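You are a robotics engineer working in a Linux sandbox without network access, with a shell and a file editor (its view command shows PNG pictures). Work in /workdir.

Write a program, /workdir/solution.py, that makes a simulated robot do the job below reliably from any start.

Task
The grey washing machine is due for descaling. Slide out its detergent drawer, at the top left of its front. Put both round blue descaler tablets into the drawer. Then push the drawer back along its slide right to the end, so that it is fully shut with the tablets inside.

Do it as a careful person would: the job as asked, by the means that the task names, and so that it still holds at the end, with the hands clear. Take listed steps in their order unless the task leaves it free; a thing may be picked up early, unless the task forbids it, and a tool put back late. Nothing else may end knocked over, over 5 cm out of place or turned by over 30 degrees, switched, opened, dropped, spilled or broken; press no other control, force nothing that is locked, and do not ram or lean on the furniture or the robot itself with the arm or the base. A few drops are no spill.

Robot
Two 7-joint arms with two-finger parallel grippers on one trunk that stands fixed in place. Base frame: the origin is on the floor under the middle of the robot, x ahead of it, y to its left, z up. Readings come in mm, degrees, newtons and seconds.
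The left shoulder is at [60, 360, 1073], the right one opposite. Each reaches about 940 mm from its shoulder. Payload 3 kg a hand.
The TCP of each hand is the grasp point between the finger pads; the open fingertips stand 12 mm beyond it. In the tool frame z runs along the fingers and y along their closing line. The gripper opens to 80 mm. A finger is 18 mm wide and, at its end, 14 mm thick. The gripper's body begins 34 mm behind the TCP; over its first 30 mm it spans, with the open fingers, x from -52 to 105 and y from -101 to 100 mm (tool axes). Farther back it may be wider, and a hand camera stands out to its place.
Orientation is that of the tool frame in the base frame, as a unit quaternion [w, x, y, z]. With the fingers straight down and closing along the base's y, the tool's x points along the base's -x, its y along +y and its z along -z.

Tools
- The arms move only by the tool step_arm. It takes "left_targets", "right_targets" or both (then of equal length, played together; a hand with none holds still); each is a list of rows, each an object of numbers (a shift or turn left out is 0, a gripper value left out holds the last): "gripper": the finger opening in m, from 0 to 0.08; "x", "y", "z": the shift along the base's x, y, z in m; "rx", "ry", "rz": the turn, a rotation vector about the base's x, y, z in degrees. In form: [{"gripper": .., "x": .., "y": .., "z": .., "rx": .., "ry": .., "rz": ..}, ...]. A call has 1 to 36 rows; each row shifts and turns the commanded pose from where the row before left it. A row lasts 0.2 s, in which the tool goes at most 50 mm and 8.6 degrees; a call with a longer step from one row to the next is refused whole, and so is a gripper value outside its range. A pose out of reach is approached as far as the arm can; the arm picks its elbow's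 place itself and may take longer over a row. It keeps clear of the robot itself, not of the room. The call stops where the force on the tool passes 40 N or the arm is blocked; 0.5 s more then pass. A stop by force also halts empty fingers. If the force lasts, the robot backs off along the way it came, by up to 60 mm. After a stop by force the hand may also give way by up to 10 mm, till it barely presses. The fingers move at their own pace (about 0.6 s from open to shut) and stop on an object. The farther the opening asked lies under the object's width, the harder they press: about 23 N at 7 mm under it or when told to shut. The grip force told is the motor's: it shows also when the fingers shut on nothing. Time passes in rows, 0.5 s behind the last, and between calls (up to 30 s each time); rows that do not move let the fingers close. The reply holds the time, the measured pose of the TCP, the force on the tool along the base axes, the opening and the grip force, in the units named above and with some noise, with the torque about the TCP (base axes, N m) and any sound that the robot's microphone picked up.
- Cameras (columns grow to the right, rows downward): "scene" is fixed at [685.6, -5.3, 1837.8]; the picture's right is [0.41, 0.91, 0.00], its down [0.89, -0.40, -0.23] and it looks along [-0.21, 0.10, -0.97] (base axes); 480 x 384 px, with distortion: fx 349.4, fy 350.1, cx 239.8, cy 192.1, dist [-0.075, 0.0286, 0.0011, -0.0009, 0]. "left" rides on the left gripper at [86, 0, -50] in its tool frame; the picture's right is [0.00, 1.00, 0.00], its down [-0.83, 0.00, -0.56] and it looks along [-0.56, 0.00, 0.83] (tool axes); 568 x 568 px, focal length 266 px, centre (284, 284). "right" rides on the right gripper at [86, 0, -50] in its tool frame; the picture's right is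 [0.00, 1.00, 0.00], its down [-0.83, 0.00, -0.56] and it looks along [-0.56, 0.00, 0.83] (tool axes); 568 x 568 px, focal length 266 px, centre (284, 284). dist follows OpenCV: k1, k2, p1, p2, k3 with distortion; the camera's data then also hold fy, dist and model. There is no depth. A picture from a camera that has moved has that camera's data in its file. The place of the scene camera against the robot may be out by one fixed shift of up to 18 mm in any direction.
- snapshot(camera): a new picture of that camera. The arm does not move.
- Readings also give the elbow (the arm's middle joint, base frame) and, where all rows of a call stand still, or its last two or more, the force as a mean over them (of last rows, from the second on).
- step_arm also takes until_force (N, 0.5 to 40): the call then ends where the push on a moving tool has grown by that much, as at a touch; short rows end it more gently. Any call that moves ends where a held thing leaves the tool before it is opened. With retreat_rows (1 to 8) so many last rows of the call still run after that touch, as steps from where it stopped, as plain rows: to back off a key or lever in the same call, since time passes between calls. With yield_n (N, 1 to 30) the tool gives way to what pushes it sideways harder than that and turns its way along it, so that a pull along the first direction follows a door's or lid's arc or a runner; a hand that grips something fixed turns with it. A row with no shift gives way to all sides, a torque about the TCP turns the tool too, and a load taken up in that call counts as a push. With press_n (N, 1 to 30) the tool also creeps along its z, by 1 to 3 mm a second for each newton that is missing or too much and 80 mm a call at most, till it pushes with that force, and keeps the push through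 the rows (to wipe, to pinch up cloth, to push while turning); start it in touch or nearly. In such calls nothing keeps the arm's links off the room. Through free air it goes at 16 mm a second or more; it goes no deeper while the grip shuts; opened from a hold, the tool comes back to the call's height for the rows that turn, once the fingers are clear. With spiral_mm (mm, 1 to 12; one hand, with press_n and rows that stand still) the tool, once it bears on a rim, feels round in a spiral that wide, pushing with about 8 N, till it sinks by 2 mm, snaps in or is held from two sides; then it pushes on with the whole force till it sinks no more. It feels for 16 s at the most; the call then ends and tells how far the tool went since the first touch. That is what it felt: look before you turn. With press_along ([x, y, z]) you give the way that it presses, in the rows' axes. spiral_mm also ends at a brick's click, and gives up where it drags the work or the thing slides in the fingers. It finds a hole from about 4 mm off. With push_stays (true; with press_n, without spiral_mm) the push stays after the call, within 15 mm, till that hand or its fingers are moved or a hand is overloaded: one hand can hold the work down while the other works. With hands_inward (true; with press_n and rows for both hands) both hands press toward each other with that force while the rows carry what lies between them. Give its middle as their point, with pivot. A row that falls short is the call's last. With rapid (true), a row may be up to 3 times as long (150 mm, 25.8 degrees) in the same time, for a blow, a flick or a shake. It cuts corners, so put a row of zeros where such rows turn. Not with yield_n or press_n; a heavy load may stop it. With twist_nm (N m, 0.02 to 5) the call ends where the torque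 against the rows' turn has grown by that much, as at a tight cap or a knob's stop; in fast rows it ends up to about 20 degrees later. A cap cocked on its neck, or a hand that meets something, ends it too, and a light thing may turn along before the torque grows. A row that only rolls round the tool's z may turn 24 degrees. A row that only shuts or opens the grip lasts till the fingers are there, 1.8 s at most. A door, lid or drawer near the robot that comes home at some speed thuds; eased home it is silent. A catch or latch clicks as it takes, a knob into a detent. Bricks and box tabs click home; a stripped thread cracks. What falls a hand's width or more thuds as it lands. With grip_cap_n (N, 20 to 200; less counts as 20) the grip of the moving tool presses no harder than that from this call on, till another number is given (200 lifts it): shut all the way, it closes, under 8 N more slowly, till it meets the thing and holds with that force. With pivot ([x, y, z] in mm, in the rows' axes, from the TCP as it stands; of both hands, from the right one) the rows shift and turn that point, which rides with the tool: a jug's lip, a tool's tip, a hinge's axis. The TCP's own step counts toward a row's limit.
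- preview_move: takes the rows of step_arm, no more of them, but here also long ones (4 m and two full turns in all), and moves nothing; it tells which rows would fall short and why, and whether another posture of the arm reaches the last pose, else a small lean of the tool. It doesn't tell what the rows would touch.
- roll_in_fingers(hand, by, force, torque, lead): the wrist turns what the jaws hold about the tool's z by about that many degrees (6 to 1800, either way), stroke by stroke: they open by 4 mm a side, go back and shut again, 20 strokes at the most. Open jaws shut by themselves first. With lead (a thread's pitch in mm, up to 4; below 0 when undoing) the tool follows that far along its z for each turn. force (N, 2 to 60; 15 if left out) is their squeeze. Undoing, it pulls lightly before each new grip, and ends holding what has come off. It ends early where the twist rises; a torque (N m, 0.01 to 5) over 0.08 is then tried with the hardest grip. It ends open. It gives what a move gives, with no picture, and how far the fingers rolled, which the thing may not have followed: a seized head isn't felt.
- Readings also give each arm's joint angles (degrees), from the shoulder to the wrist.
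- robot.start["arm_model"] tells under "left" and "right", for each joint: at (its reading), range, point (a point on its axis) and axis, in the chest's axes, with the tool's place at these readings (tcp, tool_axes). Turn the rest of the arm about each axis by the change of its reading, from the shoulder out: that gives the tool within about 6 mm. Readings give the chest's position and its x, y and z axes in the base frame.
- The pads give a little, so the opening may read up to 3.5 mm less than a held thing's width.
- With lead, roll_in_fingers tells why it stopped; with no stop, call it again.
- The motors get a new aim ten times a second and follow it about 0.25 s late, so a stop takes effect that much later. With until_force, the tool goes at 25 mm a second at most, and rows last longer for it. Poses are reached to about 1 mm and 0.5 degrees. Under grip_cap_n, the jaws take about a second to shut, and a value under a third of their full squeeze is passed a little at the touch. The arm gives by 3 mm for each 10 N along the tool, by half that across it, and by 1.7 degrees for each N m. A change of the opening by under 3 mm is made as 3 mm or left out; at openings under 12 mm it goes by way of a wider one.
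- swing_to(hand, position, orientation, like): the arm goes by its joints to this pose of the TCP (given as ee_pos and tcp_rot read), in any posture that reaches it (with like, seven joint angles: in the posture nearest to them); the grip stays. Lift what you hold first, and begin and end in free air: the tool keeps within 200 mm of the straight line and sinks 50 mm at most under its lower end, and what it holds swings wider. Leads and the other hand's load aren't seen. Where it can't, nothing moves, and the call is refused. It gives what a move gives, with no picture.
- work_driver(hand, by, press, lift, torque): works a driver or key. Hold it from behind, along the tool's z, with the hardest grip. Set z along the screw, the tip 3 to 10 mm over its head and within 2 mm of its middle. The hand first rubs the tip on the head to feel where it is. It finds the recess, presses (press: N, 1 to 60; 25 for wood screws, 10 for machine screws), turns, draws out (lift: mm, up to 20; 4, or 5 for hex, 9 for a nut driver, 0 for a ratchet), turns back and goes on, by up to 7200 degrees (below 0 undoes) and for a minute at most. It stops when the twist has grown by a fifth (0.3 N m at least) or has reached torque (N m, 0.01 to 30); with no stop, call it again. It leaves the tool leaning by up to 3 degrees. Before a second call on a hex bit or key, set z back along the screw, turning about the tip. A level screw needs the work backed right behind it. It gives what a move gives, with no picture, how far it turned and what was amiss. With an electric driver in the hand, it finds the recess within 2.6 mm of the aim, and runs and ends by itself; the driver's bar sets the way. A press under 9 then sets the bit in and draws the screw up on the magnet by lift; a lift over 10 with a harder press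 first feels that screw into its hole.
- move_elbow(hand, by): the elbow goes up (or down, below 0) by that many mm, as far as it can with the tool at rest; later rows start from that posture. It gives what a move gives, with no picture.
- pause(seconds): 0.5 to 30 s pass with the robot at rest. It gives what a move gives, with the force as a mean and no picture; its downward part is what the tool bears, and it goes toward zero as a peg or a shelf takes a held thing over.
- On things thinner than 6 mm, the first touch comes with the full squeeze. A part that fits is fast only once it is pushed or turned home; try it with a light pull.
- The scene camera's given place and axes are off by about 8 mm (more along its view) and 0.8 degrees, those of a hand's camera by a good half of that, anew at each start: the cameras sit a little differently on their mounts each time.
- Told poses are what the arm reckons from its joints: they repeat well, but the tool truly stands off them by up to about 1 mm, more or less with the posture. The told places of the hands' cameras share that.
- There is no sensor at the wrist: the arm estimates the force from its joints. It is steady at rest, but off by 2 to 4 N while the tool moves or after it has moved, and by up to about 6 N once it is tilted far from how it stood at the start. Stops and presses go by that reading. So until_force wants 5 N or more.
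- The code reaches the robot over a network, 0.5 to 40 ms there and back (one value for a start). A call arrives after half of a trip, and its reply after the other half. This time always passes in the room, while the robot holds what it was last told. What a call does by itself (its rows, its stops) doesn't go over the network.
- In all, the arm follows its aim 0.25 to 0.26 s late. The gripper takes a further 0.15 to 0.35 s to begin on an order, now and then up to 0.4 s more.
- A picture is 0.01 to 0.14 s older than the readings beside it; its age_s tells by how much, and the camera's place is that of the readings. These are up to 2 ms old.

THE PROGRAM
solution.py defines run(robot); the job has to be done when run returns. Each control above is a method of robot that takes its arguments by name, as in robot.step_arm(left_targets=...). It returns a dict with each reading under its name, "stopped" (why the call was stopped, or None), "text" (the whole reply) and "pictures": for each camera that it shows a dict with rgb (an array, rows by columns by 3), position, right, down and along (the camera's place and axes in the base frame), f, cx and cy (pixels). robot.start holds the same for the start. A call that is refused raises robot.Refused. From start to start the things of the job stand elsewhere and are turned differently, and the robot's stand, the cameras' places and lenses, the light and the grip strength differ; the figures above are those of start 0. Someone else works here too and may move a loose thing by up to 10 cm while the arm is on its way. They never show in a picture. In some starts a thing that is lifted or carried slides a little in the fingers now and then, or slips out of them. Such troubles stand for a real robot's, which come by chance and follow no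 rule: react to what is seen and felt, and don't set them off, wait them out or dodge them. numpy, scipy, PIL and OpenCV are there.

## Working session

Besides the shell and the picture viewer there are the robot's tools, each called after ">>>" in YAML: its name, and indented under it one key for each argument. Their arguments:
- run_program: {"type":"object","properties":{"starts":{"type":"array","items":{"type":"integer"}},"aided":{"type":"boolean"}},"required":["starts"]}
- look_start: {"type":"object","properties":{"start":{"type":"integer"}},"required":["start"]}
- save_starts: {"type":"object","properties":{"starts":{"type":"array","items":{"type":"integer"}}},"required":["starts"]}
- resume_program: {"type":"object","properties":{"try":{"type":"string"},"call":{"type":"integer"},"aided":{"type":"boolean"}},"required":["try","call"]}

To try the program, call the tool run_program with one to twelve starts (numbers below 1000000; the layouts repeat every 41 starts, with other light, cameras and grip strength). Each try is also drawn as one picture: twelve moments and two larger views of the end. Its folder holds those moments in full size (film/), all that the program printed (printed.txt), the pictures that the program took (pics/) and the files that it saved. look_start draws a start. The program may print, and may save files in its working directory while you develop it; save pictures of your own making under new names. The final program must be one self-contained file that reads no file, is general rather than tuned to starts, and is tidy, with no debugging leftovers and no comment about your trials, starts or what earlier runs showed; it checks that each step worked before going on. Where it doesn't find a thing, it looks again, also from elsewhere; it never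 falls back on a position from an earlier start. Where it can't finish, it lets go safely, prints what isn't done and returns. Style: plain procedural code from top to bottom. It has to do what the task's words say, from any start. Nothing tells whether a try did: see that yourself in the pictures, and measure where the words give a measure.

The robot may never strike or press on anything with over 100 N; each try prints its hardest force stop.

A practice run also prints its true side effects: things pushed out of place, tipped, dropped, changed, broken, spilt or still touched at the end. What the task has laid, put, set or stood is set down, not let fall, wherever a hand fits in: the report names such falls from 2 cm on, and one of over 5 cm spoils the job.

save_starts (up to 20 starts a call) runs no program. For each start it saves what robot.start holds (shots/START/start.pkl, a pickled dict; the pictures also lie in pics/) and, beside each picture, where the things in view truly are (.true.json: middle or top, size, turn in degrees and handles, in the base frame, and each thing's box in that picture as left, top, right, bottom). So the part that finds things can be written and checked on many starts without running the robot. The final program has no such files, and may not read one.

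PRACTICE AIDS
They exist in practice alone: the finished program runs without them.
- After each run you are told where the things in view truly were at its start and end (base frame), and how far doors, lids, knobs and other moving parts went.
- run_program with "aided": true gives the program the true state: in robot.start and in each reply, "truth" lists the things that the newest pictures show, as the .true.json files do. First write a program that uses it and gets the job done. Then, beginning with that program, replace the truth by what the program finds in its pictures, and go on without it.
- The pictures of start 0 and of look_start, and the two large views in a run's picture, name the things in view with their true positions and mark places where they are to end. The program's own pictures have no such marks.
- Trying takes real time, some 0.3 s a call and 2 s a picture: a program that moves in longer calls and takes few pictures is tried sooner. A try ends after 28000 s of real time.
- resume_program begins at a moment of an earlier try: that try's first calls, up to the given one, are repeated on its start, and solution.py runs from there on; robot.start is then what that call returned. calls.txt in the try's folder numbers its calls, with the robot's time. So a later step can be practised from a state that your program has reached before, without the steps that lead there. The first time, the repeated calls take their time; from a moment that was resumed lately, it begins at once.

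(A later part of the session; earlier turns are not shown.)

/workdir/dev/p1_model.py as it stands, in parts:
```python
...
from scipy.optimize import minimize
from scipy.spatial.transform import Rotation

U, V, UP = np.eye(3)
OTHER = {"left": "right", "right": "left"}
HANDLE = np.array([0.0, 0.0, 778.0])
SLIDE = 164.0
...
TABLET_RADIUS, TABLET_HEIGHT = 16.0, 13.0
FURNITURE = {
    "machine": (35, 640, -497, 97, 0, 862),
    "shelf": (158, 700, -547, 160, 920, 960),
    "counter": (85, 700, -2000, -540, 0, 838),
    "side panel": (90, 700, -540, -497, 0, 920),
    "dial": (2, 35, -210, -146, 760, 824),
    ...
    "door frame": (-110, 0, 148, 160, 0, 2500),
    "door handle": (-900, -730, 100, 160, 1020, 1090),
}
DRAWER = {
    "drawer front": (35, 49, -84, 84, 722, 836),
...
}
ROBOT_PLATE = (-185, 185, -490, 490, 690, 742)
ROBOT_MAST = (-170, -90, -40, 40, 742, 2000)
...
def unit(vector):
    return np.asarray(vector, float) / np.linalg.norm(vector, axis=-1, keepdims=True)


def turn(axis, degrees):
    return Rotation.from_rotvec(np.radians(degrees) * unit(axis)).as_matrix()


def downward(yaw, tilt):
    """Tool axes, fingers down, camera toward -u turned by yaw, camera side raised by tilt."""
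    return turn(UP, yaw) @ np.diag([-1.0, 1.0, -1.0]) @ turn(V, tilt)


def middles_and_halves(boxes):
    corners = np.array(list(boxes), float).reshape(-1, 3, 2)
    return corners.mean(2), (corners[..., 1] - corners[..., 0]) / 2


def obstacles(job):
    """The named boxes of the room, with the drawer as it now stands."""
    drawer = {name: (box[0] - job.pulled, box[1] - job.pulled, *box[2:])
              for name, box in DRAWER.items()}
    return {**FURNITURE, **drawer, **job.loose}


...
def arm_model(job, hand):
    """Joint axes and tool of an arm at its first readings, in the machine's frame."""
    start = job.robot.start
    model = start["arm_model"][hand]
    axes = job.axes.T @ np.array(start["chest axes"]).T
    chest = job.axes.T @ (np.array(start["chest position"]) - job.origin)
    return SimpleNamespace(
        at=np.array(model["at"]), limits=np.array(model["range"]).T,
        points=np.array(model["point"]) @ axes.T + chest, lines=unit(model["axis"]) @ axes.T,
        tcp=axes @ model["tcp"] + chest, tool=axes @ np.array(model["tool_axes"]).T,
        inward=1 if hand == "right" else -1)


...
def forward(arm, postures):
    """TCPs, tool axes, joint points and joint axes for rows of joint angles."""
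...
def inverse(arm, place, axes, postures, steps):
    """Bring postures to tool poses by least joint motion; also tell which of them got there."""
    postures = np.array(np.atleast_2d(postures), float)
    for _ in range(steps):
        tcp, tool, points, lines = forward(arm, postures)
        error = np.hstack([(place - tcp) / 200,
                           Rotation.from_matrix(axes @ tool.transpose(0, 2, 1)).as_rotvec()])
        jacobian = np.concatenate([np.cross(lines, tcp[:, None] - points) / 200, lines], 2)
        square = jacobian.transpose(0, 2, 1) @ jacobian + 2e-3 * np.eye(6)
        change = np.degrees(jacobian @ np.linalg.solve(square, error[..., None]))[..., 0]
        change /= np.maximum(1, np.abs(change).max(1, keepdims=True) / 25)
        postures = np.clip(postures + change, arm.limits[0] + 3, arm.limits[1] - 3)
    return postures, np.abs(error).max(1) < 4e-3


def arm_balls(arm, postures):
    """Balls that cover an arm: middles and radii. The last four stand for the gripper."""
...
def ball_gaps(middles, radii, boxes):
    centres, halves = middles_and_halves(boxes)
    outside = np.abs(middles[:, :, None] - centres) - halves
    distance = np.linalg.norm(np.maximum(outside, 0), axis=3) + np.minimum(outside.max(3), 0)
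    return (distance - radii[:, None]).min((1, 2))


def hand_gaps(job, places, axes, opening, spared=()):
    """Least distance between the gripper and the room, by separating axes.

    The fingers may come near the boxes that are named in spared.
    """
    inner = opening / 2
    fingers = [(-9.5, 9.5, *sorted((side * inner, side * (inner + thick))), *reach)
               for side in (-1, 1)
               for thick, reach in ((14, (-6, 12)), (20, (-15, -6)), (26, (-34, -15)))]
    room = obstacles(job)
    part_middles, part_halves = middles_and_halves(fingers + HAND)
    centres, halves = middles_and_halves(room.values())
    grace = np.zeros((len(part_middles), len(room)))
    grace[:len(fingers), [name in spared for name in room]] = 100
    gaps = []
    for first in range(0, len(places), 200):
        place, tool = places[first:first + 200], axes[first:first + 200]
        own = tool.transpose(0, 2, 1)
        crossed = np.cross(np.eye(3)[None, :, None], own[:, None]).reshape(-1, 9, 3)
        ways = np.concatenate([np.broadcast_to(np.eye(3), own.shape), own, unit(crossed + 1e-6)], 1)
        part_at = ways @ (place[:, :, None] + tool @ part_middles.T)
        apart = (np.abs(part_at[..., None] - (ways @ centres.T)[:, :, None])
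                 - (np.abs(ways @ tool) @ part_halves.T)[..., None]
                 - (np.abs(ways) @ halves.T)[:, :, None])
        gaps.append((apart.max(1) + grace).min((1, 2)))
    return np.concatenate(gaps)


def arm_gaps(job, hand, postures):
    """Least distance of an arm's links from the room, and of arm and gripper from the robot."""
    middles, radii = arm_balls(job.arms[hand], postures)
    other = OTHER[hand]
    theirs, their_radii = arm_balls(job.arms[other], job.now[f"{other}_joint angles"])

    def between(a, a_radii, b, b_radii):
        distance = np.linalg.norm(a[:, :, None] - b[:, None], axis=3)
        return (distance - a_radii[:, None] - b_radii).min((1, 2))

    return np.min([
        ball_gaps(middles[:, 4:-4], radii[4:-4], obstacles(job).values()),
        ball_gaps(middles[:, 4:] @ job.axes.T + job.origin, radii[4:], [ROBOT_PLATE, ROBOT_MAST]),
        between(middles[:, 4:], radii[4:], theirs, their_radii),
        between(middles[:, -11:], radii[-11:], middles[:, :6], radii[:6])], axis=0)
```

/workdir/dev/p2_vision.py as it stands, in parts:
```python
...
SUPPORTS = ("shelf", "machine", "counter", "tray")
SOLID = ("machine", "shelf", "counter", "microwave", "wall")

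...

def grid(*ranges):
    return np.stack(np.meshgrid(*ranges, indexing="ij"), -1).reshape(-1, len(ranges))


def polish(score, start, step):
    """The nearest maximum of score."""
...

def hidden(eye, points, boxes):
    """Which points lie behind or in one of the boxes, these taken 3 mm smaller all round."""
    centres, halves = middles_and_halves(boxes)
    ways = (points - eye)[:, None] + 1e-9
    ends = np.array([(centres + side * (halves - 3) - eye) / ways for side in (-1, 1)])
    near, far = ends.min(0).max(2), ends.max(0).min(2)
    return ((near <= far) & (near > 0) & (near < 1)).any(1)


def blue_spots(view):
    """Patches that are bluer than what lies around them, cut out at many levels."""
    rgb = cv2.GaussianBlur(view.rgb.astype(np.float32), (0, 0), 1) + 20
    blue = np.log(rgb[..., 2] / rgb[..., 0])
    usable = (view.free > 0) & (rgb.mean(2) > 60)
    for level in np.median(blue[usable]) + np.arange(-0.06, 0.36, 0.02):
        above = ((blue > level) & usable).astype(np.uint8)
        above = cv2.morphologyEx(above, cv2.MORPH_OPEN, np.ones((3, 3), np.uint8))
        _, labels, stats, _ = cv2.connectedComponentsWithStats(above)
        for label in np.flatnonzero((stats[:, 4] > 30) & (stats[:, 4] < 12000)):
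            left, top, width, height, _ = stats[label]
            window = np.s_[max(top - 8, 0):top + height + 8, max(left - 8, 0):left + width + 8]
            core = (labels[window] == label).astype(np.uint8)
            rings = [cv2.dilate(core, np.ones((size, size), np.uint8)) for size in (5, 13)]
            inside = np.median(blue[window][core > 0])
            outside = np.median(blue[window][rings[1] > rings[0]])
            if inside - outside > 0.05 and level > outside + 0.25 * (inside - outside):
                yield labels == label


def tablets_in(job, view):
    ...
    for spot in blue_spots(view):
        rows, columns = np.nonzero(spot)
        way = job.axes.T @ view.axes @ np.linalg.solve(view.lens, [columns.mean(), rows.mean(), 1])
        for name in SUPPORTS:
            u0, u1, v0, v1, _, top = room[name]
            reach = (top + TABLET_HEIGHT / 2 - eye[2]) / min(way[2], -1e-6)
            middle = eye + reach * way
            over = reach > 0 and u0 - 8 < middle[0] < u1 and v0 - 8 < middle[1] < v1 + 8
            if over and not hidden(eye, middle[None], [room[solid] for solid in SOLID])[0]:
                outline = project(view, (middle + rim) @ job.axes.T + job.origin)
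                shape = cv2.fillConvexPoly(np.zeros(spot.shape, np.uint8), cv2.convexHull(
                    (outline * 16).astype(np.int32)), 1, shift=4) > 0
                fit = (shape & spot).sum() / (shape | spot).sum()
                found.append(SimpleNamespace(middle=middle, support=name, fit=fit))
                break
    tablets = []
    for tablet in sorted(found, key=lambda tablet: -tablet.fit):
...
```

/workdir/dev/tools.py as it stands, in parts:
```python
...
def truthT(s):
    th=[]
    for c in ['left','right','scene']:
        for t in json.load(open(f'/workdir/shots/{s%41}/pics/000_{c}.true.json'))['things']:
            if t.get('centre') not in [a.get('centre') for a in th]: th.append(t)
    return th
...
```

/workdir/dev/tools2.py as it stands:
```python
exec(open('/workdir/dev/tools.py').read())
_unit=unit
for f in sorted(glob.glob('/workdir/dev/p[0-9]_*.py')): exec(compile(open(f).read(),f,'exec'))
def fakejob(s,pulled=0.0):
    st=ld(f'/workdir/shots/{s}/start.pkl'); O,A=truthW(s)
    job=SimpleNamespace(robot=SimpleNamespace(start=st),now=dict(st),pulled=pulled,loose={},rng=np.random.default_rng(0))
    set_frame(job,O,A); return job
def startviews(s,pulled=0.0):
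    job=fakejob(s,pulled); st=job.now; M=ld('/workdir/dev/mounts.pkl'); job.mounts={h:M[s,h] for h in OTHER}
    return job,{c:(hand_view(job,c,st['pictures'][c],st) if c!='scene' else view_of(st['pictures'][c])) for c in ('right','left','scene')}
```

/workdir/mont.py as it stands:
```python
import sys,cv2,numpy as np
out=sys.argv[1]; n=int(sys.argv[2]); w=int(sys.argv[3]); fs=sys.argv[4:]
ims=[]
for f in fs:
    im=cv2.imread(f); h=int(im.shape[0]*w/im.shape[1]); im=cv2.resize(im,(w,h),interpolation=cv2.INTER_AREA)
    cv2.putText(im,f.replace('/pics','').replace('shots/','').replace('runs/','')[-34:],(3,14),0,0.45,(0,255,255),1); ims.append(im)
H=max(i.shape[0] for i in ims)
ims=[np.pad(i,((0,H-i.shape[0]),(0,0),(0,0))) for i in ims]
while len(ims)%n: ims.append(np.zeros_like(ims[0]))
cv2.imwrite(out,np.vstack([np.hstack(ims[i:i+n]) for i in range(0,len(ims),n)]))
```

```bash
cd /workdir; python - <<'E'
s=open('dev/p1_model.py').read()
s=s.replace('''def downward(yaw, tilt):
    """Tool axes, fingers down, camera toward -u turned by yaw, camera side raised by tilt."""
    return turn(UP, yaw) @ np.diag([-1.0, 1.0, -1.0]) @ turn(V, tilt)
''','''def downward(yaw, tilt):
    """Tool axes, fingers down, camera toward -u turned by yaw, camera side raised by tilt."""
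    return turn(UP, yaw) @ np.diag([-1.0, 1.0, -1.0]) @ turn(V, tilt)


def turn_between(first, last):
    """The rotation vector, in radians, that takes axes to others."""
    return Rotation.from_matrix(last @ np.swapaxes(first, -1, -2)).as_rotvec()


def grid(*ranges):
    return np.stack(np.meshgrid(*ranges, indexing="ij"), -1).reshape(-1, len(ranges))
''')
s=s.replace('''    return Rotation.from_rotvec(np.radians(degrees) * unit(axis)).as_matrix()''','''    return Rotation.from_rotvec(np.multiply.outer(np.radians(degrees), axis)).as_matrix()''')
s=s.replace('''        error = np.hstack([(place - tcp) / 200,
                           Rotation.from_matrix(axes @ tool.transpose(0, 2, 1)).as_rotvec()])
''','''        error = np.hstack([(place - tcp) / 200, turn_between(tool, axes)])
''')
s=s.replace('''    return SimpleNamespace(
        at=np.array(model["at"]), limits=np.array(model["range"]).T,
''','''    limits = np.array(model["range"]).T
    limits[0, 3] = ELBOW_STRAIGHT
    return SimpleNamespace(
        at=np.array(model["at"]), limits=limits,
''')
s=s.replace('''ROBOT_PLATE = (''','''ELBOW_STRAIGHT = 30.0
ROBOT_PLATE = (''')
s=s.replace('''    room = obstacles(job)
    part_middles, part_halves''','''    room = {name: box for name, box in obstacles(job).items()
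            if name == "machine" or ball_gaps(places[None], np.full(len(places), 230), [box]) < 0}
    part_middles, part_halves''')
s=s.replace('''def arm_gaps(job, hand, postures):
    """Least distance of an arm's links from the room, and of arm and gripper from the robot."""
    middles, radii = arm_balls(job.arms[hand], postures)
    other = OTHER[hand]
    theirs, their_radii = arm_balls(job.arms[other], job.now[f"{other}_joint angles"])
''','''def arm_gaps(job, hand, postures, beside):
    """Least distance of an arm's links from the room, and of arm and gripper from the robot.

    The other arm is taken to stand in the posture beside.
    """
    middles, radii = arm_balls(job.arms[hand], postures)
    theirs, their_radii = arm_balls(job.arms[OTHER[hand]], beside)
''')
s=s.replace('''    "door handle": (-900, -730, 100, 160, 1020, 1090),
''','''    "door handle": (-900, -730, 100, 160, 1020, 1090),
    "overhead": (-2000, 700, -2000, 400, 1720, 2500),
''')
s=s.rstrip('\n')+'''


def joint_room(arm, postures):
    return np.minimum(postures - arm.limits[0], arm.limits[1] - postures).min(-1)


'''
open('dev/p1_model.py','w').write(s)

s=open('dev/p2_vision.py').read()
s=s.replace('''def grid(*ranges):
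    return np.stack(np.meshgrid(*ranges, indexing="ij"), -1).reshape(-1, len(ranges))


''','')
a=s.index("def hidden"); b=s.index("def blue_spots")
s=s[:a]+'''def hidden(job, eyes, points):
    """Which points lie behind or in something solid, this taken 3 mm smaller all round."""
    centres, halves = middles_and_halves(obstacles(job)[name] for name in SOLID)
    eyes, ways = eyes[..., None, :], (points - eyes)[..., None, :] + 1e-9
    ends = np.array([(centres + side * (halves - 3) - eyes) / ways for side in (-1, 1)])
    near, far = ends.min(0).max(-1), ends.max(0).min(-1)
    return ((near <= far) & (near > 0) & (near < 1)).any(-1)


'''+s[b:]
s=s.replace("not hidden(eye, middle[None], [room[solid] for solid in SOLID])[0]","not hidden(job, eye, middle)")
s=s.replace('''SOLID = ("machine", "shelf", "counter", "microwave", "wall")''','''SOLID = ("machine", "shelf", "counter", "microwave", "wall", "drawer front")''')
open('dev/p2_vision.py','w').write(s)
E
cat > dev/p4_plan.py <<'E'
# ---------------------------------------------------------------- planning

ARM_MARGIN, JOINT_MARGIN, TRAVEL_MARGIN = 15.0, 9.0, 25.0
WORK_ZONE = (-330, 300, -560, 150, 700, 1350)
CAMERA, CAMERA_LOOK = np.array([86.0, 0.0, -50.0]), np.array([-0.56, 0.0, 0.83])
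HANDLE_OPENING, PICK_OPENING, RELEASE_OPENING = 40.0, 52.0, 40.0


def posture_of(job, hand):
    return np.array(job.now[f"{hand}_joint angles"], float)


def clearance(job, hand, postures, beside):
    tcp, tool, _, _ = forward(job.arms[hand], postures)
    return np.minimum(arm_gaps(job, hand, postures, beside),
                      hand_gaps(job, tcp, tool, job.now[f"{hand}_finger_gap"]))


def rest_posture(job, hand):
    """A posture near the upright fold that keeps an arm off the room and out of the work."""
    arm = job.arms[hand]
    fold = np.array([0, -35, 0, 130, 0, 85, 0])
    postures = fold + job.rng.uniform(-1, 1, (1500, 7)) * [150, 25, 30, 25, 20, 30, 70]
    middles, radii = arm_balls(arm, postures)
    aside = ball_gaps(middles[:, 7:], radii[7:], [WORK_ZONE])
    outward = -arm.inward * ((middles[:, 7:] @ job.axes.T + job.origin)[..., 1] * -1) * -1
    own_side = (outward - radii[7:]).min(1)
    free = clearance(job, hand, postures, posture_of(job, OTHER[hand]))
    merit = (np.minimum(aside, 150) + np.minimum(own_side, 220) + 5 * np.minimum(free, 60)
             - 0.3 * np.abs(postures - fold).sum(1))
    return postures[np.where(joint_room(arm, postures) > JOINT_MARGIN, merit, -np.inf).argmax()]


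def stop(places, axes, opening, margin, *spared):
    """One stop of a course: a tool pose for each candidate, and the rules for the way there."""
    return SimpleNamespace(places=places, axes=axes, opening=opening, margin=margin, spared=spared)


def reach_for(job, hand, places, axes, tries):
    """Clear postures for tool poses, from random beginnings; and the pose's number for each."""
    arm = job.arms[hand]
    wrists = places - 215 * axes[:, :, 2]
    which = np.flatnonzero(np.linalg.norm(wrists - arm.points[1], axis=1) < 800)
    if not len(which):
        return which, np.zeros((0, 7))
    which = job.rng.choice(which, tries)
    seeds = job.rng.uniform(*arm.limits, (tries, 7)) * [0.5, 0.6, 0.5, 0.6, 1, 1, 1] + [0, 0, 0, 55, 0, 0, 0]
    seeds[::10] = posture_of(job, hand)
    postures, reached = inverse(arm, places[which], axes[which], seeds, 25)
    good = reached & (joint_room(arm, postures) > JOINT_MARGIN)
    good &= arm_gaps(job, hand, postures, job.rests[OTHER[hand]]) > TRAVEL_MARGIN
    return which[good], postures[good]


def rehearse(job, hand, course, which, postures):
    """Lead postures along their candidates' courses. The cost of each grows with every
    narrow pass, and is infinite where the arm cannot follow or comes too near something."""
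    arm = job.arms[hand]
    costs = np.zeros(len(which))
    postures = postures.copy()
    for last, next_stop in zip(course[:1] + course, course):
        alive = np.flatnonzero(np.isfinite(costs))
        if not len(alive):
            break
        places, axes = last.places[which[alive]], last.axes[which[alive]]
        shifts = next_stop.places[which[alive]] - places
        turns = turn_between(axes, next_stop.axes[which[alive]])
        count = int(max(np.linalg.norm(shifts, axis=1).max() / 18,
                        np.degrees(np.linalg.norm(turns, axis=1).max()) / 7)) + 1
        slack = np.full(len(alive), 15.0)
        for part in np.arange(1, count + 1) / count:
            on = np.flatnonzero(slack > 0)
            if not len(on):
                break
            place = places[on] + part * shifts[on]
            tool = Rotation.from_rotvec(part * turns[on]).as_matrix() @ axes[on]
            moved, reached = inverse(arm, place, tool, postures[alive[on]], 4)
            smooth = np.abs(moved - postures[alive[on]]).max(1) < 16
            postures[alive[on]] = moved
            slack[on] = np.min([
                np.where(reached & smooth, slack[on], -1), joint_room(arm, moved) - JOINT_MARGIN,
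                arm_gaps(job, hand, moved, job.rests[OTHER[hand]]) - ARM_MARGIN,
                hand_gaps(job, place, tool, next_stop.opening, next_stop.spared) - next_stop.margin], 0)
        costs[alive] += np.where(slack > 0, (15 - slack) ** 2 / 8, np.inf)
    return costs


def plans_for(job, hand, course, costs, tries=1500, most=250):
    """The ways in which a hand can run one of the candidate courses, the best first."""
    which, postures = reach_for(job, hand, course[0].places, course[0].axes, tries)
    totals = costs[which] + 0.03 * np.abs(postures - posture_of(job, hand)).sum(1)
    tried = np.argsort(totals + job.rng.uniform(0, 30, len(which)))[:most]
    which, postures = which[tried], postures[tried]
    totals = totals[tried] + rehearse(job, hand, course, which, postures)
    return [SimpleNamespace(hand=hand, posture=postures[i], cost=totals[i], course=[
        stop(s.places[which[i]].copy(), s.axes[which[i]], s.opening, s.margin, *s.spared) for s in course])
            for i in np.argsort(totals)[:8] if np.isfinite(totals[i])]


def route(job, hand, goals, costs):
    """Postures that lead an arm, straight by its joints, to one of the goals; and its number."""
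    arm, start, beside = job.arms[hand], posture_of(job, hand), posture_of(job, OTHER[hand])
    ends = np.vstack([start, goals, job.rests[hand]])
    first, second = ends[job.rng.integers(len(ends), size=(2, 900))]
    first[::2] = start
    vias = first + job.rng.uniform(0, 1, (900, 1)) ** 2 * (second - first)
    vias += job.rng.normal(size=(900, 7)) * job.rng.uniform(4, 35, (900, 1))
    vias = vias[joint_room(arm, vias) > JOINT_MARGIN]
    vias = vias[clearance(job, hand, vias, beside) > TRAVEL_MARGIN + 15][:300]
    nodes = np.vstack([ends, vias])
    gaps = clearance(job, hand, nodes, beside)
    lengths = np.linalg.norm((nodes[:, None] - nodes) * [1.5, 1.5, 1, 1, 0.6, 0.6, 0.4], axis=2)
    weights = 10 + lengths * (1 + lengths / 600)
    sound = set()

    def clear(a, b):
        degrees = np.abs(nodes[b] - nodes[a]).max()
        parts = np.linspace(0, 1, int(degrees / 1.5) + 2)
        wanted = np.minimum(TRAVEL_MARGIN, np.minimum(gaps[a] + 0.4 * degrees * parts,
                                                      gaps[b] + 0.4 * degrees * (1 - parts)) - 3)
        postures = nodes[a] + parts[:, None] * (nodes[b] - nodes[a])
        return (clearance(job, hand, postures, beside) >= wanted).all()

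    for _ in range(400):
        distances, previous = dijkstra(weights, indices=0, return_predecessors=True)
        totals = distances[1:len(goals) + 1] + 10 * np.asarray(costs)
        if not np.isfinite(totals.min()):
            break
        path = [totals.argmin() + 1]
        while path[0]:
            path.insert(0, previous[path[0]])
        for a, b in zip(path, path[1:]):
            if (a, b) not in sound and not clear(a, b):
                weights[a, b] = weights[b, a] = 0
                break
            sound.add((a, b))
        else:
            return nodes[path[1:]], path[-1] - 1
    return None, None


def drawer_plans(job, hand):
    """Ways to come at the handle, grip it, draw the drawer out and leave."""
    count = 400
    pitch, slant = job.rng.uniform(-5, 38, count), job.rng.uniform(-50, 50, count)
    roll = job.rng.choice([90, -90], count)
    axes = turn(V, pitch) @ turn(UP, slant) @ turn(V, 90) @ turn(UP, roll)
    grip = HANDLE + np.outer(job.rng.uniform(-35, 35, count), V) - 2 * axes[:, :, 2]
    before = grip - 70 * axes[:, :, 2]
    course = [stop(before, axes, HANDLE_OPENING, TRAVEL_MARGIN),
              stop(grip, axes, HANDLE_OPENING, 8, "handle"),
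              stop(grip - SLIDE * U, axes, HANDLE_OPENING, 8, "handle"),
              stop(before - SLIDE * U, axes, HANDLE_OPENING, 8)]
    costs = 0.3 * np.abs(pitch - 22) + 0.5 * np.abs(slant) + 0.3 * np.abs(grip[:, 1])
    return plans_for(job, hand, course, costs)


def look_plans(job, hand, target):
    """Ways to hold a hand's camera so that it shows the target and what lies around it."""
    count = 400
    tilt = job.rng.uniform(-40, 40, count)
    axes = downward(job.rng.uniform(-180, 180, count), tilt)
    distance = job.rng.uniform(200, 380, count)
    sight = axes @ (turn(V, job.rng.uniform(0, 20, count)) @ CAMERA_LOOK)[..., None]
    eyes = target - distance[:, None] * sight[..., 0]
    around = target + grid((-20, 20), (-40, 40), (0,))
    seen = ~hidden(job, eyes[:, None], around).any(1) & (sight[:, 2, 0] < -0.75)
    if not seen.any():
        return []
    course = [stop((eyes - axes @ CAMERA)[seen], axes[seen], PICK_OPENING, TRAVEL_MARGIN + 5)]
    return plans_for(job, hand, course, 0.05 * distance[seen], tries=600)


def grasps(job, tablet):
    """Places, yaws and tilts in which the fingers fit around a tablet, and their costs."""
    count = 1500
    yaw, tilt = job.rng.uniform(-180, 180, count), job.rng.uniform(-48, 48, count)
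    axes = downward(yaw, tilt)
    sine, cosine = np.sin(np.radians(tilt)), np.cos(np.radians(tilt))
    pinch = np.column_stack([-7 * sine, np.zeros(count), np.full(count, 9.0)])
    places = tablet.middle - (axes @ pinch[..., None])[..., 0]
    places[:, 2] = tablet.middle[2] - TABLET_HEIGHT / 2 + 3 + 12 * cosine + 9 * np.abs(sine)
    gaps = np.minimum(hand_gaps(job, places, axes, PICK_OPENING, [tablet.support]),
                      hand_gaps(job, places - 80 * axes[:, :, 2], axes, PICK_OPENING) - 8)
    fit = gaps > 4
    return places[fit], yaw[fit], tilt[fit], 0.3 * np.abs(tilt[fit])


def releases(job):
    """Places, yaws and tilts in which the fingers get deep into the open drawer."""
    count = 1500
    places = job.rng.uniform((70, -22, 782), (165, 22, 782), (count, 3)) - job.pulled * U
    yaw = job.rng.uniform(-35, 35, count) + job.rng.choice([0, 0, 180], count)
    tilt = job.rng.uniform(-15, 42, count)
    axes = downward(yaw, tilt)
    fit = sinking = hand_gaps(job, places, axes, RELEASE_OPENING + 2) > 3.5
    sinking = np.flatnonzero(sinking)
    while len(sinking):
        gaps = hand_gaps(job, places[sinking] - 2 * UP, axes[sinking], RELEASE_OPENING + 2)
        sinking = sinking[gaps > 3.5]
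        places[sinking] -= 2 * UP
    return places[fit], yaw[fit], tilt[fit], 4 * (places[fit, 2] - 760)


def waystations(job, tablet):
    """Places on the machine's top, nearer to the drawer than the tablet is."""
    count = 300
    top = FURNITURE["machine"][5]
    places = job.rng.uniform((88, -300, top + 16), (100, -90, top + 16), (count, 3))
    places = places[places[:, 1] > tablet.middle[1] + 60]
    return places, job.rng.uniform(-180, 180, len(places)), None, 0.1 * np.abs(places[:, 1] + 170)


def carry_plans(job, hand, tablet, picks, drops):
    """Ways to take a tablet and bring it, over the shelf and the machine's top, to a drop."""
    count = 3000
    if not len(picks[0]) or not len(drops[0]):
        return []
    reachable, _ = reach_for(job, hand, picks[0], downward(picks[1], picks[2]), 1500)
    if not len(reachable):
        return []
    pick = job.rng.choice(reachable, count)
    grip, yaw, tilt, costs = (values[pick] for values in picks)
    into_drawer = drops[2] is not None
    if into_drawer:
        reachable, _ = reach_for(job, hand, drops[0], downward(drops[1], drops[2]), 1500)
        if not len(reachable):
            return []
        drop = job.rng.choice(reachable, count)
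        low, last_yaw, last_tilt, drop_costs = (values[drop] for values in drops)
    else:
        drop = job.rng.integers(len(drops[0]), size=count)
        low, last_yaw, last_tilt, drop_costs = drops[0][drop], drops[1][drop], tilt, drops[3][drop]
        low[:, 2] = FURNITURE["machine"][5] + TABLET_HEIGHT / 2 + grip[:, 2] - tablet.middle[2]
    swing = (last_yaw - yaw + 180) % 360 - 180
    swing -= 360 * np.sign(swing) * (np.abs(swing) + job.rng.uniform(0, 200, count) > 290)
    axes, last_axes = downward(yaw, tilt), downward(last_yaw, last_tilt)
    lifted = grip - 30 * axes[:, :, 2]
    out = np.column_stack([job.rng.uniform(55, 105, count), np.maximum(lifted[:, 1], -470),
                           np.maximum(lifted[:, 2], 900) + job.rng.uniform(0, 20, count)])
    over = np.column_stack([job.rng.uniform(55, 95, count), low[:, 1], job.rng.uniform(900, 960, count)])
    middle = (out + over) / 2
    above = np.column_stack([low[:, :2], over[:, 2]])
    parts = np.sort(job.rng.uniform(-0.3, 1.3, (2, count)).clip(0, 1), 0)
    parts = [0.5 * parts[0], np.clip(parts[1], 0.35, 0.65), np.ones(count)]
    turned = [downward(yaw + part * swing, tilt + part * (last_tilt - tilt)) for part in parts]
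    support, base = tablet.support, "tray" if into_drawer else "machine"
    course = [stop(grip - 80 * axes[:, :, 2], axes, PICK_OPENING, 12),
              stop(grip, axes, PICK_OPENING, 4, support),
              stop(lifted, axes, 32, 4, support),
              stop(out, turned[0], 32, 6),
              stop(middle, turned[1], 32, 12),
              stop(over, turned[2], 32, 12),
              stop(above, last_axes, 32, 10),
              stop(low, last_axes, RELEASE_OPENING + 2, 3, base)]
    costs = costs + drop_costs + 0.05 * np.abs(swing) + 0.1 * (over[:, 2] - 900)
    return plans_for(job, hand, course, costs, tries=3000, most=500)


E
sed -i 's/^from scipy.spatial.transform import Rotation/from scipy.sparse.csgraph import dijkstra\nfrom scipy.spatial.transform import Rotation/' dev/p1_model.py
cat > dev/t15.py <<'E'
exec(open('dev/tools2.py').read())
import sys
np.set_printoptions(precision=0)
def tabs(job,s): return [SimpleNamespace(middle=job.axes.T@(t['centre']-job.origin),support='shelf') for t in truthT(s) if t['name']=='descaler tablet']
for s in (map(int,sys.argv[1:]) if sys.argv[1:] else range(41)):
    job=fakejob(s); t0=time.time()
    job.rests={h:rest_posture(job,h) for h in OTHER}
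    line=f'{s} L{job.arms["left"].points[1][:2]} '
    for h in OTHER:
        r=job.rests[h]; m,ra=arm_balls(job.arms[h],r)
        line+=f'| rest {r} c{clearance(job,h,r,job.rests[OTHER[h]])[0]:.0f} z{ball_gaps(m[:,7:],ra[7:],[WORK_ZONE])[0]:.0f} '
    for h in OTHER:
        P=drawer_plans(job,h); line+=f'| {h} '+(f'{P[0].cost:.0f} z{(100*P[0].course[0].axes[:,2])}' if P else '-')
    print(line,round(time.time()-t0,1),flush=True)
E
time python dev/t15.py
```

```text
0 L[-452.  -20.] | rest [-15. -58.   4. 131.  17.  60.  65.] c70 z27 | rest [  3. -25. -25. 134.  14.  88.  -4.] c207 z182 | left -| right - 1.1
1 L[-674. -233.] | rest [ -6. -56. -12. 125.  -5. 101.  55.] c81 z182 | rest [-17. -34. -29. 112. -10.  56.  -1.] c64 z163 | left 36 z[ 96.  -0. -28.]| right 33 z[ 92.  22. -32.] 1.2
2 L[-452.  -20.] | rest [-15. -58.   4. 131.  17.  60.  65.] c70 z26 | rest [  3. -25. -25. 134.  14.  88.  -4.] c207 z182 | left -| right - 1.0
3 L[-674. -183.] | rest [-95. -17. -19. 113.  -0.  95.  -7.] c90 z269 | rest [ -7. -53. -29. 120. -17.  74.  46.] c72 z143 | left 55 z[ 86. -22. -47.]| right 26 z[ 94.   1. -35.] 1.2
4 L[-624. -183.] | rest [-95. -17. -19. 113.  -0.  95.  -7.] c90 z220 | rest [ -7. -53. -29. 120. -17.  74.  46.] c72 z142 | left 59 z[ 90. -11. -43.]| right 30 z[ 97.   3. -22.] 1.2
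5 L[-674. -233.] | rest [ -6. -56. -12. 125.  -5. 101.  55.] c81 z182 | rest [-17. -34. -29. 112. -10.  56.  -1.] c63 z163 | left 32 z[ 96.  -0. -28.]| right 34 z[ 92.  22. -32.] 1.2
6 L[-624. -183.] | rest [-95. -17. -19. 113.  -0.  95.  -7.] c90 z220 | rest [ -7. -53. -29. 120. -17.  74.  46.] c72 z142 | left 60 z[ 90. -11. -43.]| right 29 z[ 97.   3. -22.] 1.2
7 L[-674. -133.] | rest [-106.  -19.  -23.  128.  -11.  106.   -8.] c141 z264 | rest [ -7. -53. -29. 120. -17.  74.  46.] c72 z97 | left 62 z[ 80.  52. -29.]| right 22 z[ 96.  -3. -29.] 1.2
8 L[-674. -433.] | rest [  0. -55. -21. 139. -10.  92.   4.] c168 z166 | rest [-10. -28. -23. 124. -11.  86.  -4.] c117 z225 | left 22 z[ 97. -10. -23.]| right - 1.1
9 L[-625. -233.] | rest [-101.  -26.    1.  129.   -8.   87.   -7.] c76 z152 | rest [ -7. -53. -29. 120. -17.  74.  46.] c72 z189 | left 29 z[ 96.  -0. -28.]| right 34 z[ 94.  20. -29.] 1.2
10 L[-624. -383.] | rest [-17. -38. -15. 115.  17.  80.   8.] c66 z154 | rest [-10. -28. -23. 124. -11.  86.  -4.] c67 z175 | left 22 z[ 95.  -6. -30.]| right - 1.1
11 L[-675. -533.] | rest [  0. -55. -21. 139. -10.  92.   4.] c168 z166 | rest [-12. -31.  -0. 141.   4.  85.  -7.] c192 z174 | left 24 z[ 95.  -6. -30.]| right - 0.8
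12 L[-625. -233.] | rest [-101.  -26.    1.  129.   -8.   87.   -7.] c76 z152 | rest [ -7. -53. -29. 120. -17.  74.  46.] c72 z189 | left 29 z[ 96.  -0. -28.]| right 35 z[ 93.  31. -21.] 1.2
13 L[-624. -183.] | rest [-95. -17. -19. 113.  -0.  95.  -7.] c90 z220 | rest [ -7. -53. -29. 120. -17.  74.  46.] c72 z143 | left 60 z[ 90. -11. -43.]| right 23 z[ 94.   1. -35.] 1.2
14 L[-674. -333.] | rest [  0. -55. -21. 139. -10.  92.   4.] c146 z166 | rest [ -1. -55. -26. 129. -15.  71.  25.] c111 z173 | left 25 z[ 95.   6. -32.]| right 57 z[ 82.  48. -32.] 1.2
15 L[-674. -183.] | rest [-95. -17. -19. 113.  -0.  95.  -7.] c90 z269 | rest [ -7. -53. -29. 120. -17.  74.  46.] c72 z143 | left 55 z[ 86. -22. -47.]| right 31 z[ 92.   0. -38.] 1.2
16 L[-624. -383.] | rest [-17. -38. -15. 115.  17.  80.   8.] c66 z154 | rest [-10. -28. -23. 124. -11.  86.  -4.] c67 z175 | left 22 z[ 95.  -6. -30.]| right - 1.0
17 L[-674. -183.] | rest [-95. -17. -19. 113.  -0.  95.  -7.] c90 z269 | rest [ -7. -53. -29. 120. -17.  74.  46.] c72 z142 | left 54 z[ 86. -22. -47.]| right 21 z[ 96.  -3. -29.] 1.1
18 L[-674. -133.] | rest [-106.  -19.  -23.  128.  -11.  106.   -8.] c142 z264 | rest [ -7. -53. -29. 120. -17.  74.  46.] c72 z97 | left 62 z[ 80.  52. -29.]| right 22 z[ 96.  -3. -29.] 1.1
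19 L[-624. -283.] | rest [ -9. -58. -27. 120. -16.  96.  -5.] c75 z286 | rest [-31. -28. -25. 130.  20. 112.  20.] c72 z151 | left 27 z[ 96.  -0. -28.]| right 40 z[ 91.  30. -30.] 1.1
20 L[-724. -484.] | rest [ -4. -40. -19. 147.   4.  97.  -1.] c123 z165 | rest [  2. -55. -12. 139.   9.  85.   1.] c167 z168 | left 24 z[ 95.  -6. -30.]| right - 1.0
21 L[-675. -533.] | rest [  0. -55. -21. 139. -10.  92.   4.] c168 z166 | rest [-12. -31.  -0. 141.   4.  85.  -7.] c192 z174 | left 23 z[ 95.  -6. -30.]| right - 0.7
22 L[-674. -233.] | rest [ -6. -56. -12. 125.  -5. 101.  55.] c81 z182 | rest [-17. -34. -29. 112. -10.  56.  -1.] c64 z162 | left 32 z[ 96.  -0. -28.]| right 31 z[ 94.  20. -29.] 1.1
23 L[-624. -383.] | rest [-17. -38. -15. 115.  17.  80.   8.] c66 z153 | rest [-10. -28. -23. 124. -11.  86.  -4.] c67 z176 | left 22 z[ 95.  -6. -30.]| right - 1.0
24 L[-624. -383.] | rest [-17. -38. -15. 115.  17.  80.   8.] c66 z153 | rest [-10. -28. -23. 124. -11.  86.  -4.] c67 z175 | left 22 z[ 95.  -6. -30.]| right - 1.0
25 L[-674. -233.] | rest [ -6. -56. -12. 125.  -5. 101.  55.] c81 z182 | rest [-17. -34. -29. 112. -10.  56.  -1.] c63 z163 | left 32 z[ 96.  -0. -28.]| right 31 z[ 94.  20. -29.] 1.1
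26 L[-674. -232.] | rest [ -6. -56. -12. 125.  -5. 101.  55.] c81 z182 | rest [-17. -34. -29. 112. -10.  56.  -1.] c64 z162 | left 36 z[ 96.  -0. -28.]| right 33 z[ 92.  22. -32.] 1.1
27 L[-675. -533.] | rest [  0. -55. -21. 139. -10.  92.   4.] c168 z166 | rest [-12. -31.  -0. 141.   4.  85.  -7.] c192 z174 | left 23 z[ 95.  -6. -30.]| right - 0.8
28 L[-674. -183.] | rest [-95. -17. -19. 113.  -0.  95.  -7.] c90 z269 | rest [ -7. -53. -29. 120. -17.  74.  46.] c72 z143 | left 54 z[ 86. -22. -47.]| right 26 z[ 94.   1. -35.] 1.1
29 L[-774. -133.] | rest [-106.  -19.  -23.  128.  -11.  106.   -8.] c142 z362 | rest [-25. -54. -22. 123.   8.  61. -11.] c65 z121 | left 56 z[ 80.  52. -29.]| right 21 z[ 96.  -3. -29.] 1.2
30 L[-624. -183.] | rest [-95. -17. -19. 113.  -0.  95.  -7.] c90 z220 | rest [ -7. -53. -29. 120. -17.  74.  46.] c72 z143 | left 60 z[ 90. -11. -43.]| right 23 z[ 94.   1. -35.] 1.2
31 L[-624. -483.] | rest [-17. -38. -15. 115.  17.  80.   8.] c66 z154 | rest [  2. -55. -12. 139.   9.  85.   1.] c167 z167 | left 22 z[ 97. -10. -23.]| right - 1.0
32 L[-402.  -70.] | rest [-10. -52.  -0. 126.  -2.  55. -25.] c48 z61 | rest [-12. -31.  -0. 141.   4.  85.  -7.] c192 z154 | left -| right - 0.8
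33 L[-674. -433.] | rest [  0. -55. -21. 139. -10.  92.   4.] c168 z166 | rest [-10. -28. -23. 124. -11.  86.  -4.] c117 z226 | left 22 z[ 95.  -6. -30.]| right - 1.0
34 L[-624. -233.] | rest [-101.  -26.    1.  129.   -8.   87.   -7.] c77 z151 | rest [ -7. -53. -29. 120. -17.  74.  46.] c72 z190 | left 29 z[ 96.  -0. -28.]| right 32 z[ 94.  20. -29.] 1.1
35 L[-724. -484.] | rest [ -4. -40. -19. 147.   4.  97.  -1.] c122 z165 | rest [  2. -55. -12. 139.   9.  85.   1.] c167 z168 | left 23 z[ 95.  -6. -30.]| right - 1.0
36 L[-624. -133.] | rest [-106.  -19.  -23.  128.  -11.  106.   -8.] c141 z214 | rest [ -7. -53. -29. 120. -17.  74.  46.] c72 z97 | left 70 z[ 80.  52. -29.]| right 24 z[ 94.   1. -35.] 1.2
37 L[-624. -183.] | rest [-95. -17. -19. 113.  -0.  95.  -7.] c90 z220 | rest [ -7. -53. -29. 120. -17.  74.  46.] c72 z142 | left 60 z[ 90. -11. -43.]| right 29 z[ 97.   3. -22.] 1.1
38 L[-624. -183.] | rest [-95. -17. -19. 113.  -0.  95.  -7.] c90 z220 | rest [ -7. -53. -29. 120. -17.  74.  46.] c72 z143 | left 59 z[ 90. -11. -43.]| right 24 z[ 94.   1. -35.] 1.1
39 L[-624. -383.] | rest [-17. -38. -15. 115.  17.  80.   8.] c66 z154 | rest [-10. -28. -23. 124. -11.  86.  -4.] c67 z176 | left 22 z[ 95.  -6. -30.]| right - 1.0
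40 L[-624. -183.] | rest [-95. -17. -19. 113.  -0.  95.  -7.] c90 z220 | rest [ -7. -53. -29. 120. -17.  74.  46.] c72 z142 | left 59 z[ 90. -11. -43.]| right 26 z[ 94.   1. -35.] 1.1
real	0m44.670s
user	0m42.872s
sys	0m1.935s
```

```bash
cd /workdir; cat > dev/t16.py <<'E'
exec(open('dev/tools2.py').read())
import sys
np.set_printoptions(precision=0)
for s in (0,32):
    job=fakejob(s); job.rests={h:rest_posture(job,h) for h in OTHER}
    count=3000
    pitch, slant = job.rng.uniform(-30, 70, count), job.rng.uniform(-80, 80, count)
    roll = job.rng.choice([90, -90], count)
    axes = turn(V, pitch) @ turn(UP, slant) @ turn(V, 90) @ turn(UP, roll)
    grip = HANDLE + np.outer(job.rng.uniform(-50, 50, count), V) - 2 * axes[:, :, 2]
    g=hand_gaps(job,grip,axes,40,['handle']); ok=g>5
    if s==0:
        for r in (90,-90):
            print('roll',r,'x',axes[roll==r][0][:,0]*100)
            for p in range(-30,70,10): print(p,[int(g[(roll==r)&(pitch>=p)&(pitch<p+10)&(slant>=a)&(slant<a+10)].max(initial=-99)) for a in range(-80,80,10)])
    pitch,slant,roll,axes,grip=[a[ok] for a in (pitch,slant,roll,axes,grip)]
    for back in (70,35):
      before = grip - back * axes[:, :, 2]
      course = [stop(before, axes, HANDLE_OPENING, 10),
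              stop(grip, axes, HANDLE_OPENING, 5, "handle"),
              stop(grip - SLIDE * U, axes, HANDLE_OPENING, 5, "handle"),
              stop(before - SLIDE * U, axes, HANDLE_OPENING, 5)]
      for h in OTHER:
        w,q=reach_for(job,h,before,axes,6000)
        n=[np.isfinite(rehearse(job,h,course[:k],w,q)).sum() for k in (1,2,3,4)]
        c=rehearse(job,h,course,w,q)
        print(s,back,h,len(w),n)
        for i in np.argsort(c)[:4]:
            if np.isfinite(c[i]): print('   ',round(c[i]),round(pitch[w[i]]),round(slant[w[i]]),roll[w[i]],grip[w[i]],q[i])
E
time python dev/t16.py
```

```text
roll 90 x [ 26.  76. -59.]
-30 [-27, -24, -15, -12, -31, -22, -22, -19, -24, -32, -39, -43, -47, -53, -56, -51]
-20 [-19, -29, -12, -11, -21, -18, -13, -10, -9, -13, -16, -23, -33, -37, -46, -48]
-10 [-19, -16, -16, -5, -12, -2, 3, 4, 6, 6, -5, -4, -12, -17, -28, -35]
0 [-29, -18, -7, -2, 4, 9, 16, 17, 16, 14, 9, 3, -5, -9, -16, -22]
10 [-18, -8, -2, 1, 12, 9, 16, 17, 17, 16, 14, 12, 4, -7, -5, -13]
20 [-18, -14, -12, 4, 7, 8, 11, 12, 12, 11, 10, 10, 7, 1, -10, -7]
30 [-36, -19, -11, -3, 2, 6, 6, 7, 7, 7, 6, 6, 1, -6, -15, -18]
40 [-32, -35, -19, -17, -11, -3, -2, 5, 4, 0, 0, -9, -15, -25, -26, -35]
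50 [-43, -42, -33, -30, -22, -17, -12, -9, -6, -11, -18, -22, -31, -33, -41, -47]
60 [-39, -39, -34, -44, -38, -31, -24, -21, -20, -26, -31, -38, -40, -50, -57, -57]
roll -90 x [-48. -80.  37.]
-30 [-15, -23, -24, -11, -1, -14, -25, -26, -27, -30, -35, -43, -45, -55, -55, -54]
-20 [-18, -16, -13, -19, -8, -6, -12, -8, -10, -14, -19, -25, -30, -43, -45, -53]
-10 [-19, -17, -12, -12, -3, 11, 4, 9, 8, 0, -2, -8, -12, -25, -35, -49]
0 [-16, -14, -7, -4, 14, 9, 17, 17, 17, 15, 11, 6, -8, -12, -32, -51]
10 [-16, -22, -4, 4, -1, 14, 17, 17, 17, 17, 12, 12, 0, -13, -33, -54]
20 [-19, -11, -17, 2, 8, 9, 10, 13, 12, 11, 10, 9, -4, -11, -32, -47]
30 [-21, -22, -8, 1, 6, 2, 7, 8, 8, 6, 4, 5, -4, -14, -28, -40]
40 [-34, -29, -25, -17, -8, -3, 2, 4, 2, 1, -2, -7, -16, -19, -30, -39]
50 [-38, -38, -33, -32, -21, -17, -14, -7, -8, -13, -16, -22, -28, -37, -46, -49]
60 [-40, -34, -37, -35, -36, -34, -25, -20, -20, -25, -29, -34, -41, -46, -53, -58]
0 70 left 292 [np.int64(292), np.int64(251), np.int64(12), np.int64(0)]
0 70 right 1197 [np.int64(1197), np.int64(780), np.int64(35), np.int64(0)]
0 35 left 327 [np.int64(327), np.int64(305), np.int64(11), np.int64(0)]
0 35 right 1379 [np.int64(1379), np.int64(946), np.int64(39), np.int64(0)]
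32 70 left 50 [np.int64(50), np.int64(45), np.int64(0), np.int64(0)]
32 70 right 375 [np.int64(375), np.int64(203), np.int64(0), np.int64(0)]
32 35 left 162 [np.int64(162), np.int64(159), np.int64(0), np.int64(0)]
32 35 right 729 [np.int64(729), np.int64(380), np.int64(0), np.int64(0)]
real	0m22.338s
user	0m21.244s
sys	0m1.292s
```

```bash
cd /workdir; cat > dev/t16.py <<'E'
exec(open('dev/tools2.py').read())
import sys
np.set_printoptions(precision=0)
for s in (0,32):
    job=fakejob(s); job.rests={h:rest_posture(job,h) for h in OTHER}
    count=8000
    pitch, slant = job.rng.uniform(-10, 55, count), job.rng.uniform(-55, 55, count)
    roll = job.rng.choice([90, -90], count)
    axes = turn(V, pitch) @ turn(UP, slant) @ turn(V, 90) @ turn(UP, roll)
    grip = HANDLE + np.outer(job.rng.uniform(-45, 45, count), V) - 4 * axes[:, :, 2]
    g=hand_gaps(job,grip,axes,36,['handle']); ok=g>5
    pitch,slant,roll,axes,grip=[a[ok] for a in (pitch,slant,roll,axes,grip)]
    before = grip - 25 * axes[:, :, 2]
    for h in OTHER:
        arm=job.arms[h]
        w,q=reach_for(job,h,before,axes,8000); q0=q.copy()
        alive=np.ones(len(w),bool); far=np.zeros(len(w)); why=np.zeros(len(w),int)
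        for p in range(0,170,10):
            q,ok=inverse(arm,before[w]-p*U,axes[w],q,4)
            a=arm_gaps(job,h,q,job.rests[OTHER[h]])>10; j=joint_room(arm,q)>6
            bad=alive&~(ok&a&j); why[bad]=(1*~ok+2*~a+4*~j)[bad]; alive&=~bad; far[alive]=p
        print(s,h,len(w),np.bincount((far/10).astype(int)))
        for i in np.argsort(-far)[:5]: print('   ',far[i],why[i],round(pitch[w[i]]),round(slant[w[i]]),roll[w[i]],grip[w[i]],q0[i])
E
time python dev/t16.py; python mont.py v/a.png 3 560 shots/0/pics/000_scene.png shots/2/pics/000_scene.png shots/32/pics/000_scene.png
```

```text
0 left 370 [ 0  1  4 15 15 15 16 38 34 59 42 40 33 19 16 14  9]
    160.0 0 26 46 90 [ -3. -29. 779.] [   9.   31.   15.  145. -107.   78.   63.]
    160.0 0 15 43 90 [ -3. -39. 779.] [-102.  -48.  136.  143.  -92.   48.   82.]
    160.0 0 20 47 90 [ -3. -40. 779.] [ -16.   43.   40.  144. -115.  100.   63.]
    160.0 0 19 50 90 [ -2. -38. 779.] [  -5.   40.   31.  142. -108.   96.   66.]
    160.0 0 15 43 90 [ -3. -39. 779.] [  -4.   38.   29.  146. -116.   95.   72.]
0 right 1745 [  0   0  27 101  86  90 215 179 183 188 139  94  94  94 161  94]
    150.0 2 29 33 -90 [ -3.  12. 780.] [  62.   70.   -3.   58. -118.   23.   60.]
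    150.0 2 28 40 -90 [ -3.  21. 779.] [  60.   73.   -2.   53. -134.   20.   72.]
    150.0 2 36 26 90 [ -3. -16. 780.] [  57.   65.    4.   67. -107.   26. -132.]
    150.0 2 34 26 -90 [ -3.  -1. 780.] [  34.   78.   46.   66. -134.   46.   34.]
    150.0 2 23 40 -90 [ -3.  15. 779.] [  61.   71.   -0.   59. -139.   27.   73.]
32 left 205 [ 0  2 28 58 41 32 14 10  6  7  6  1]
    110.0 2 19 50 90 [ -2. -38. 779.] [ -11.   37.   32.  152. -112.   97.   72.]
    100.0 2 19 46 90 [ -3. -42. 779.] [-97. -48. 132. 151. -93.  43.  85.]
    100.0 6 26 35 -90 [ -3.  -1. 779.] [  85.   55.  -56.  154. -126.   33.  -72.]
    100.0 6 30 37 90 [ -3. -30. 780.] [ -97.  -45.  124.  154. -116.   33.   90.]
    100.0 2 26 46 90 [ -3. -29. 779.] [-96. -49. 126. 152. -97.  35.  80.]
32 right 1022 [  0  77 153 163 187 126  59  75  25  74  80   3]
    110.0 2 26 46 90 [ -3. -29. 779.] [  54.   67.   14.   68. -153.   31. -103.]
    110.0 2 26 46 90 [ -3. -29. 779.] [  65.   66.   -2.   66. -149.   27.  -93.]
    110.0 2 21 45 90 [ -3. -44. 779.] [  55.   64.   12.   75. -155.   39. -102.]
    100.0 2 30 37 90 [ -3. -30. 780.] [-143.  -74. -139.   70. -147.   42. -132.]
    100.0 2 25 37 90 [ -3. -23. 779.] [  43.   73.   33.   68. -146.   42. -127.]
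real	0m11.587s
user	0m10.604s
sys	0m1.184s
```

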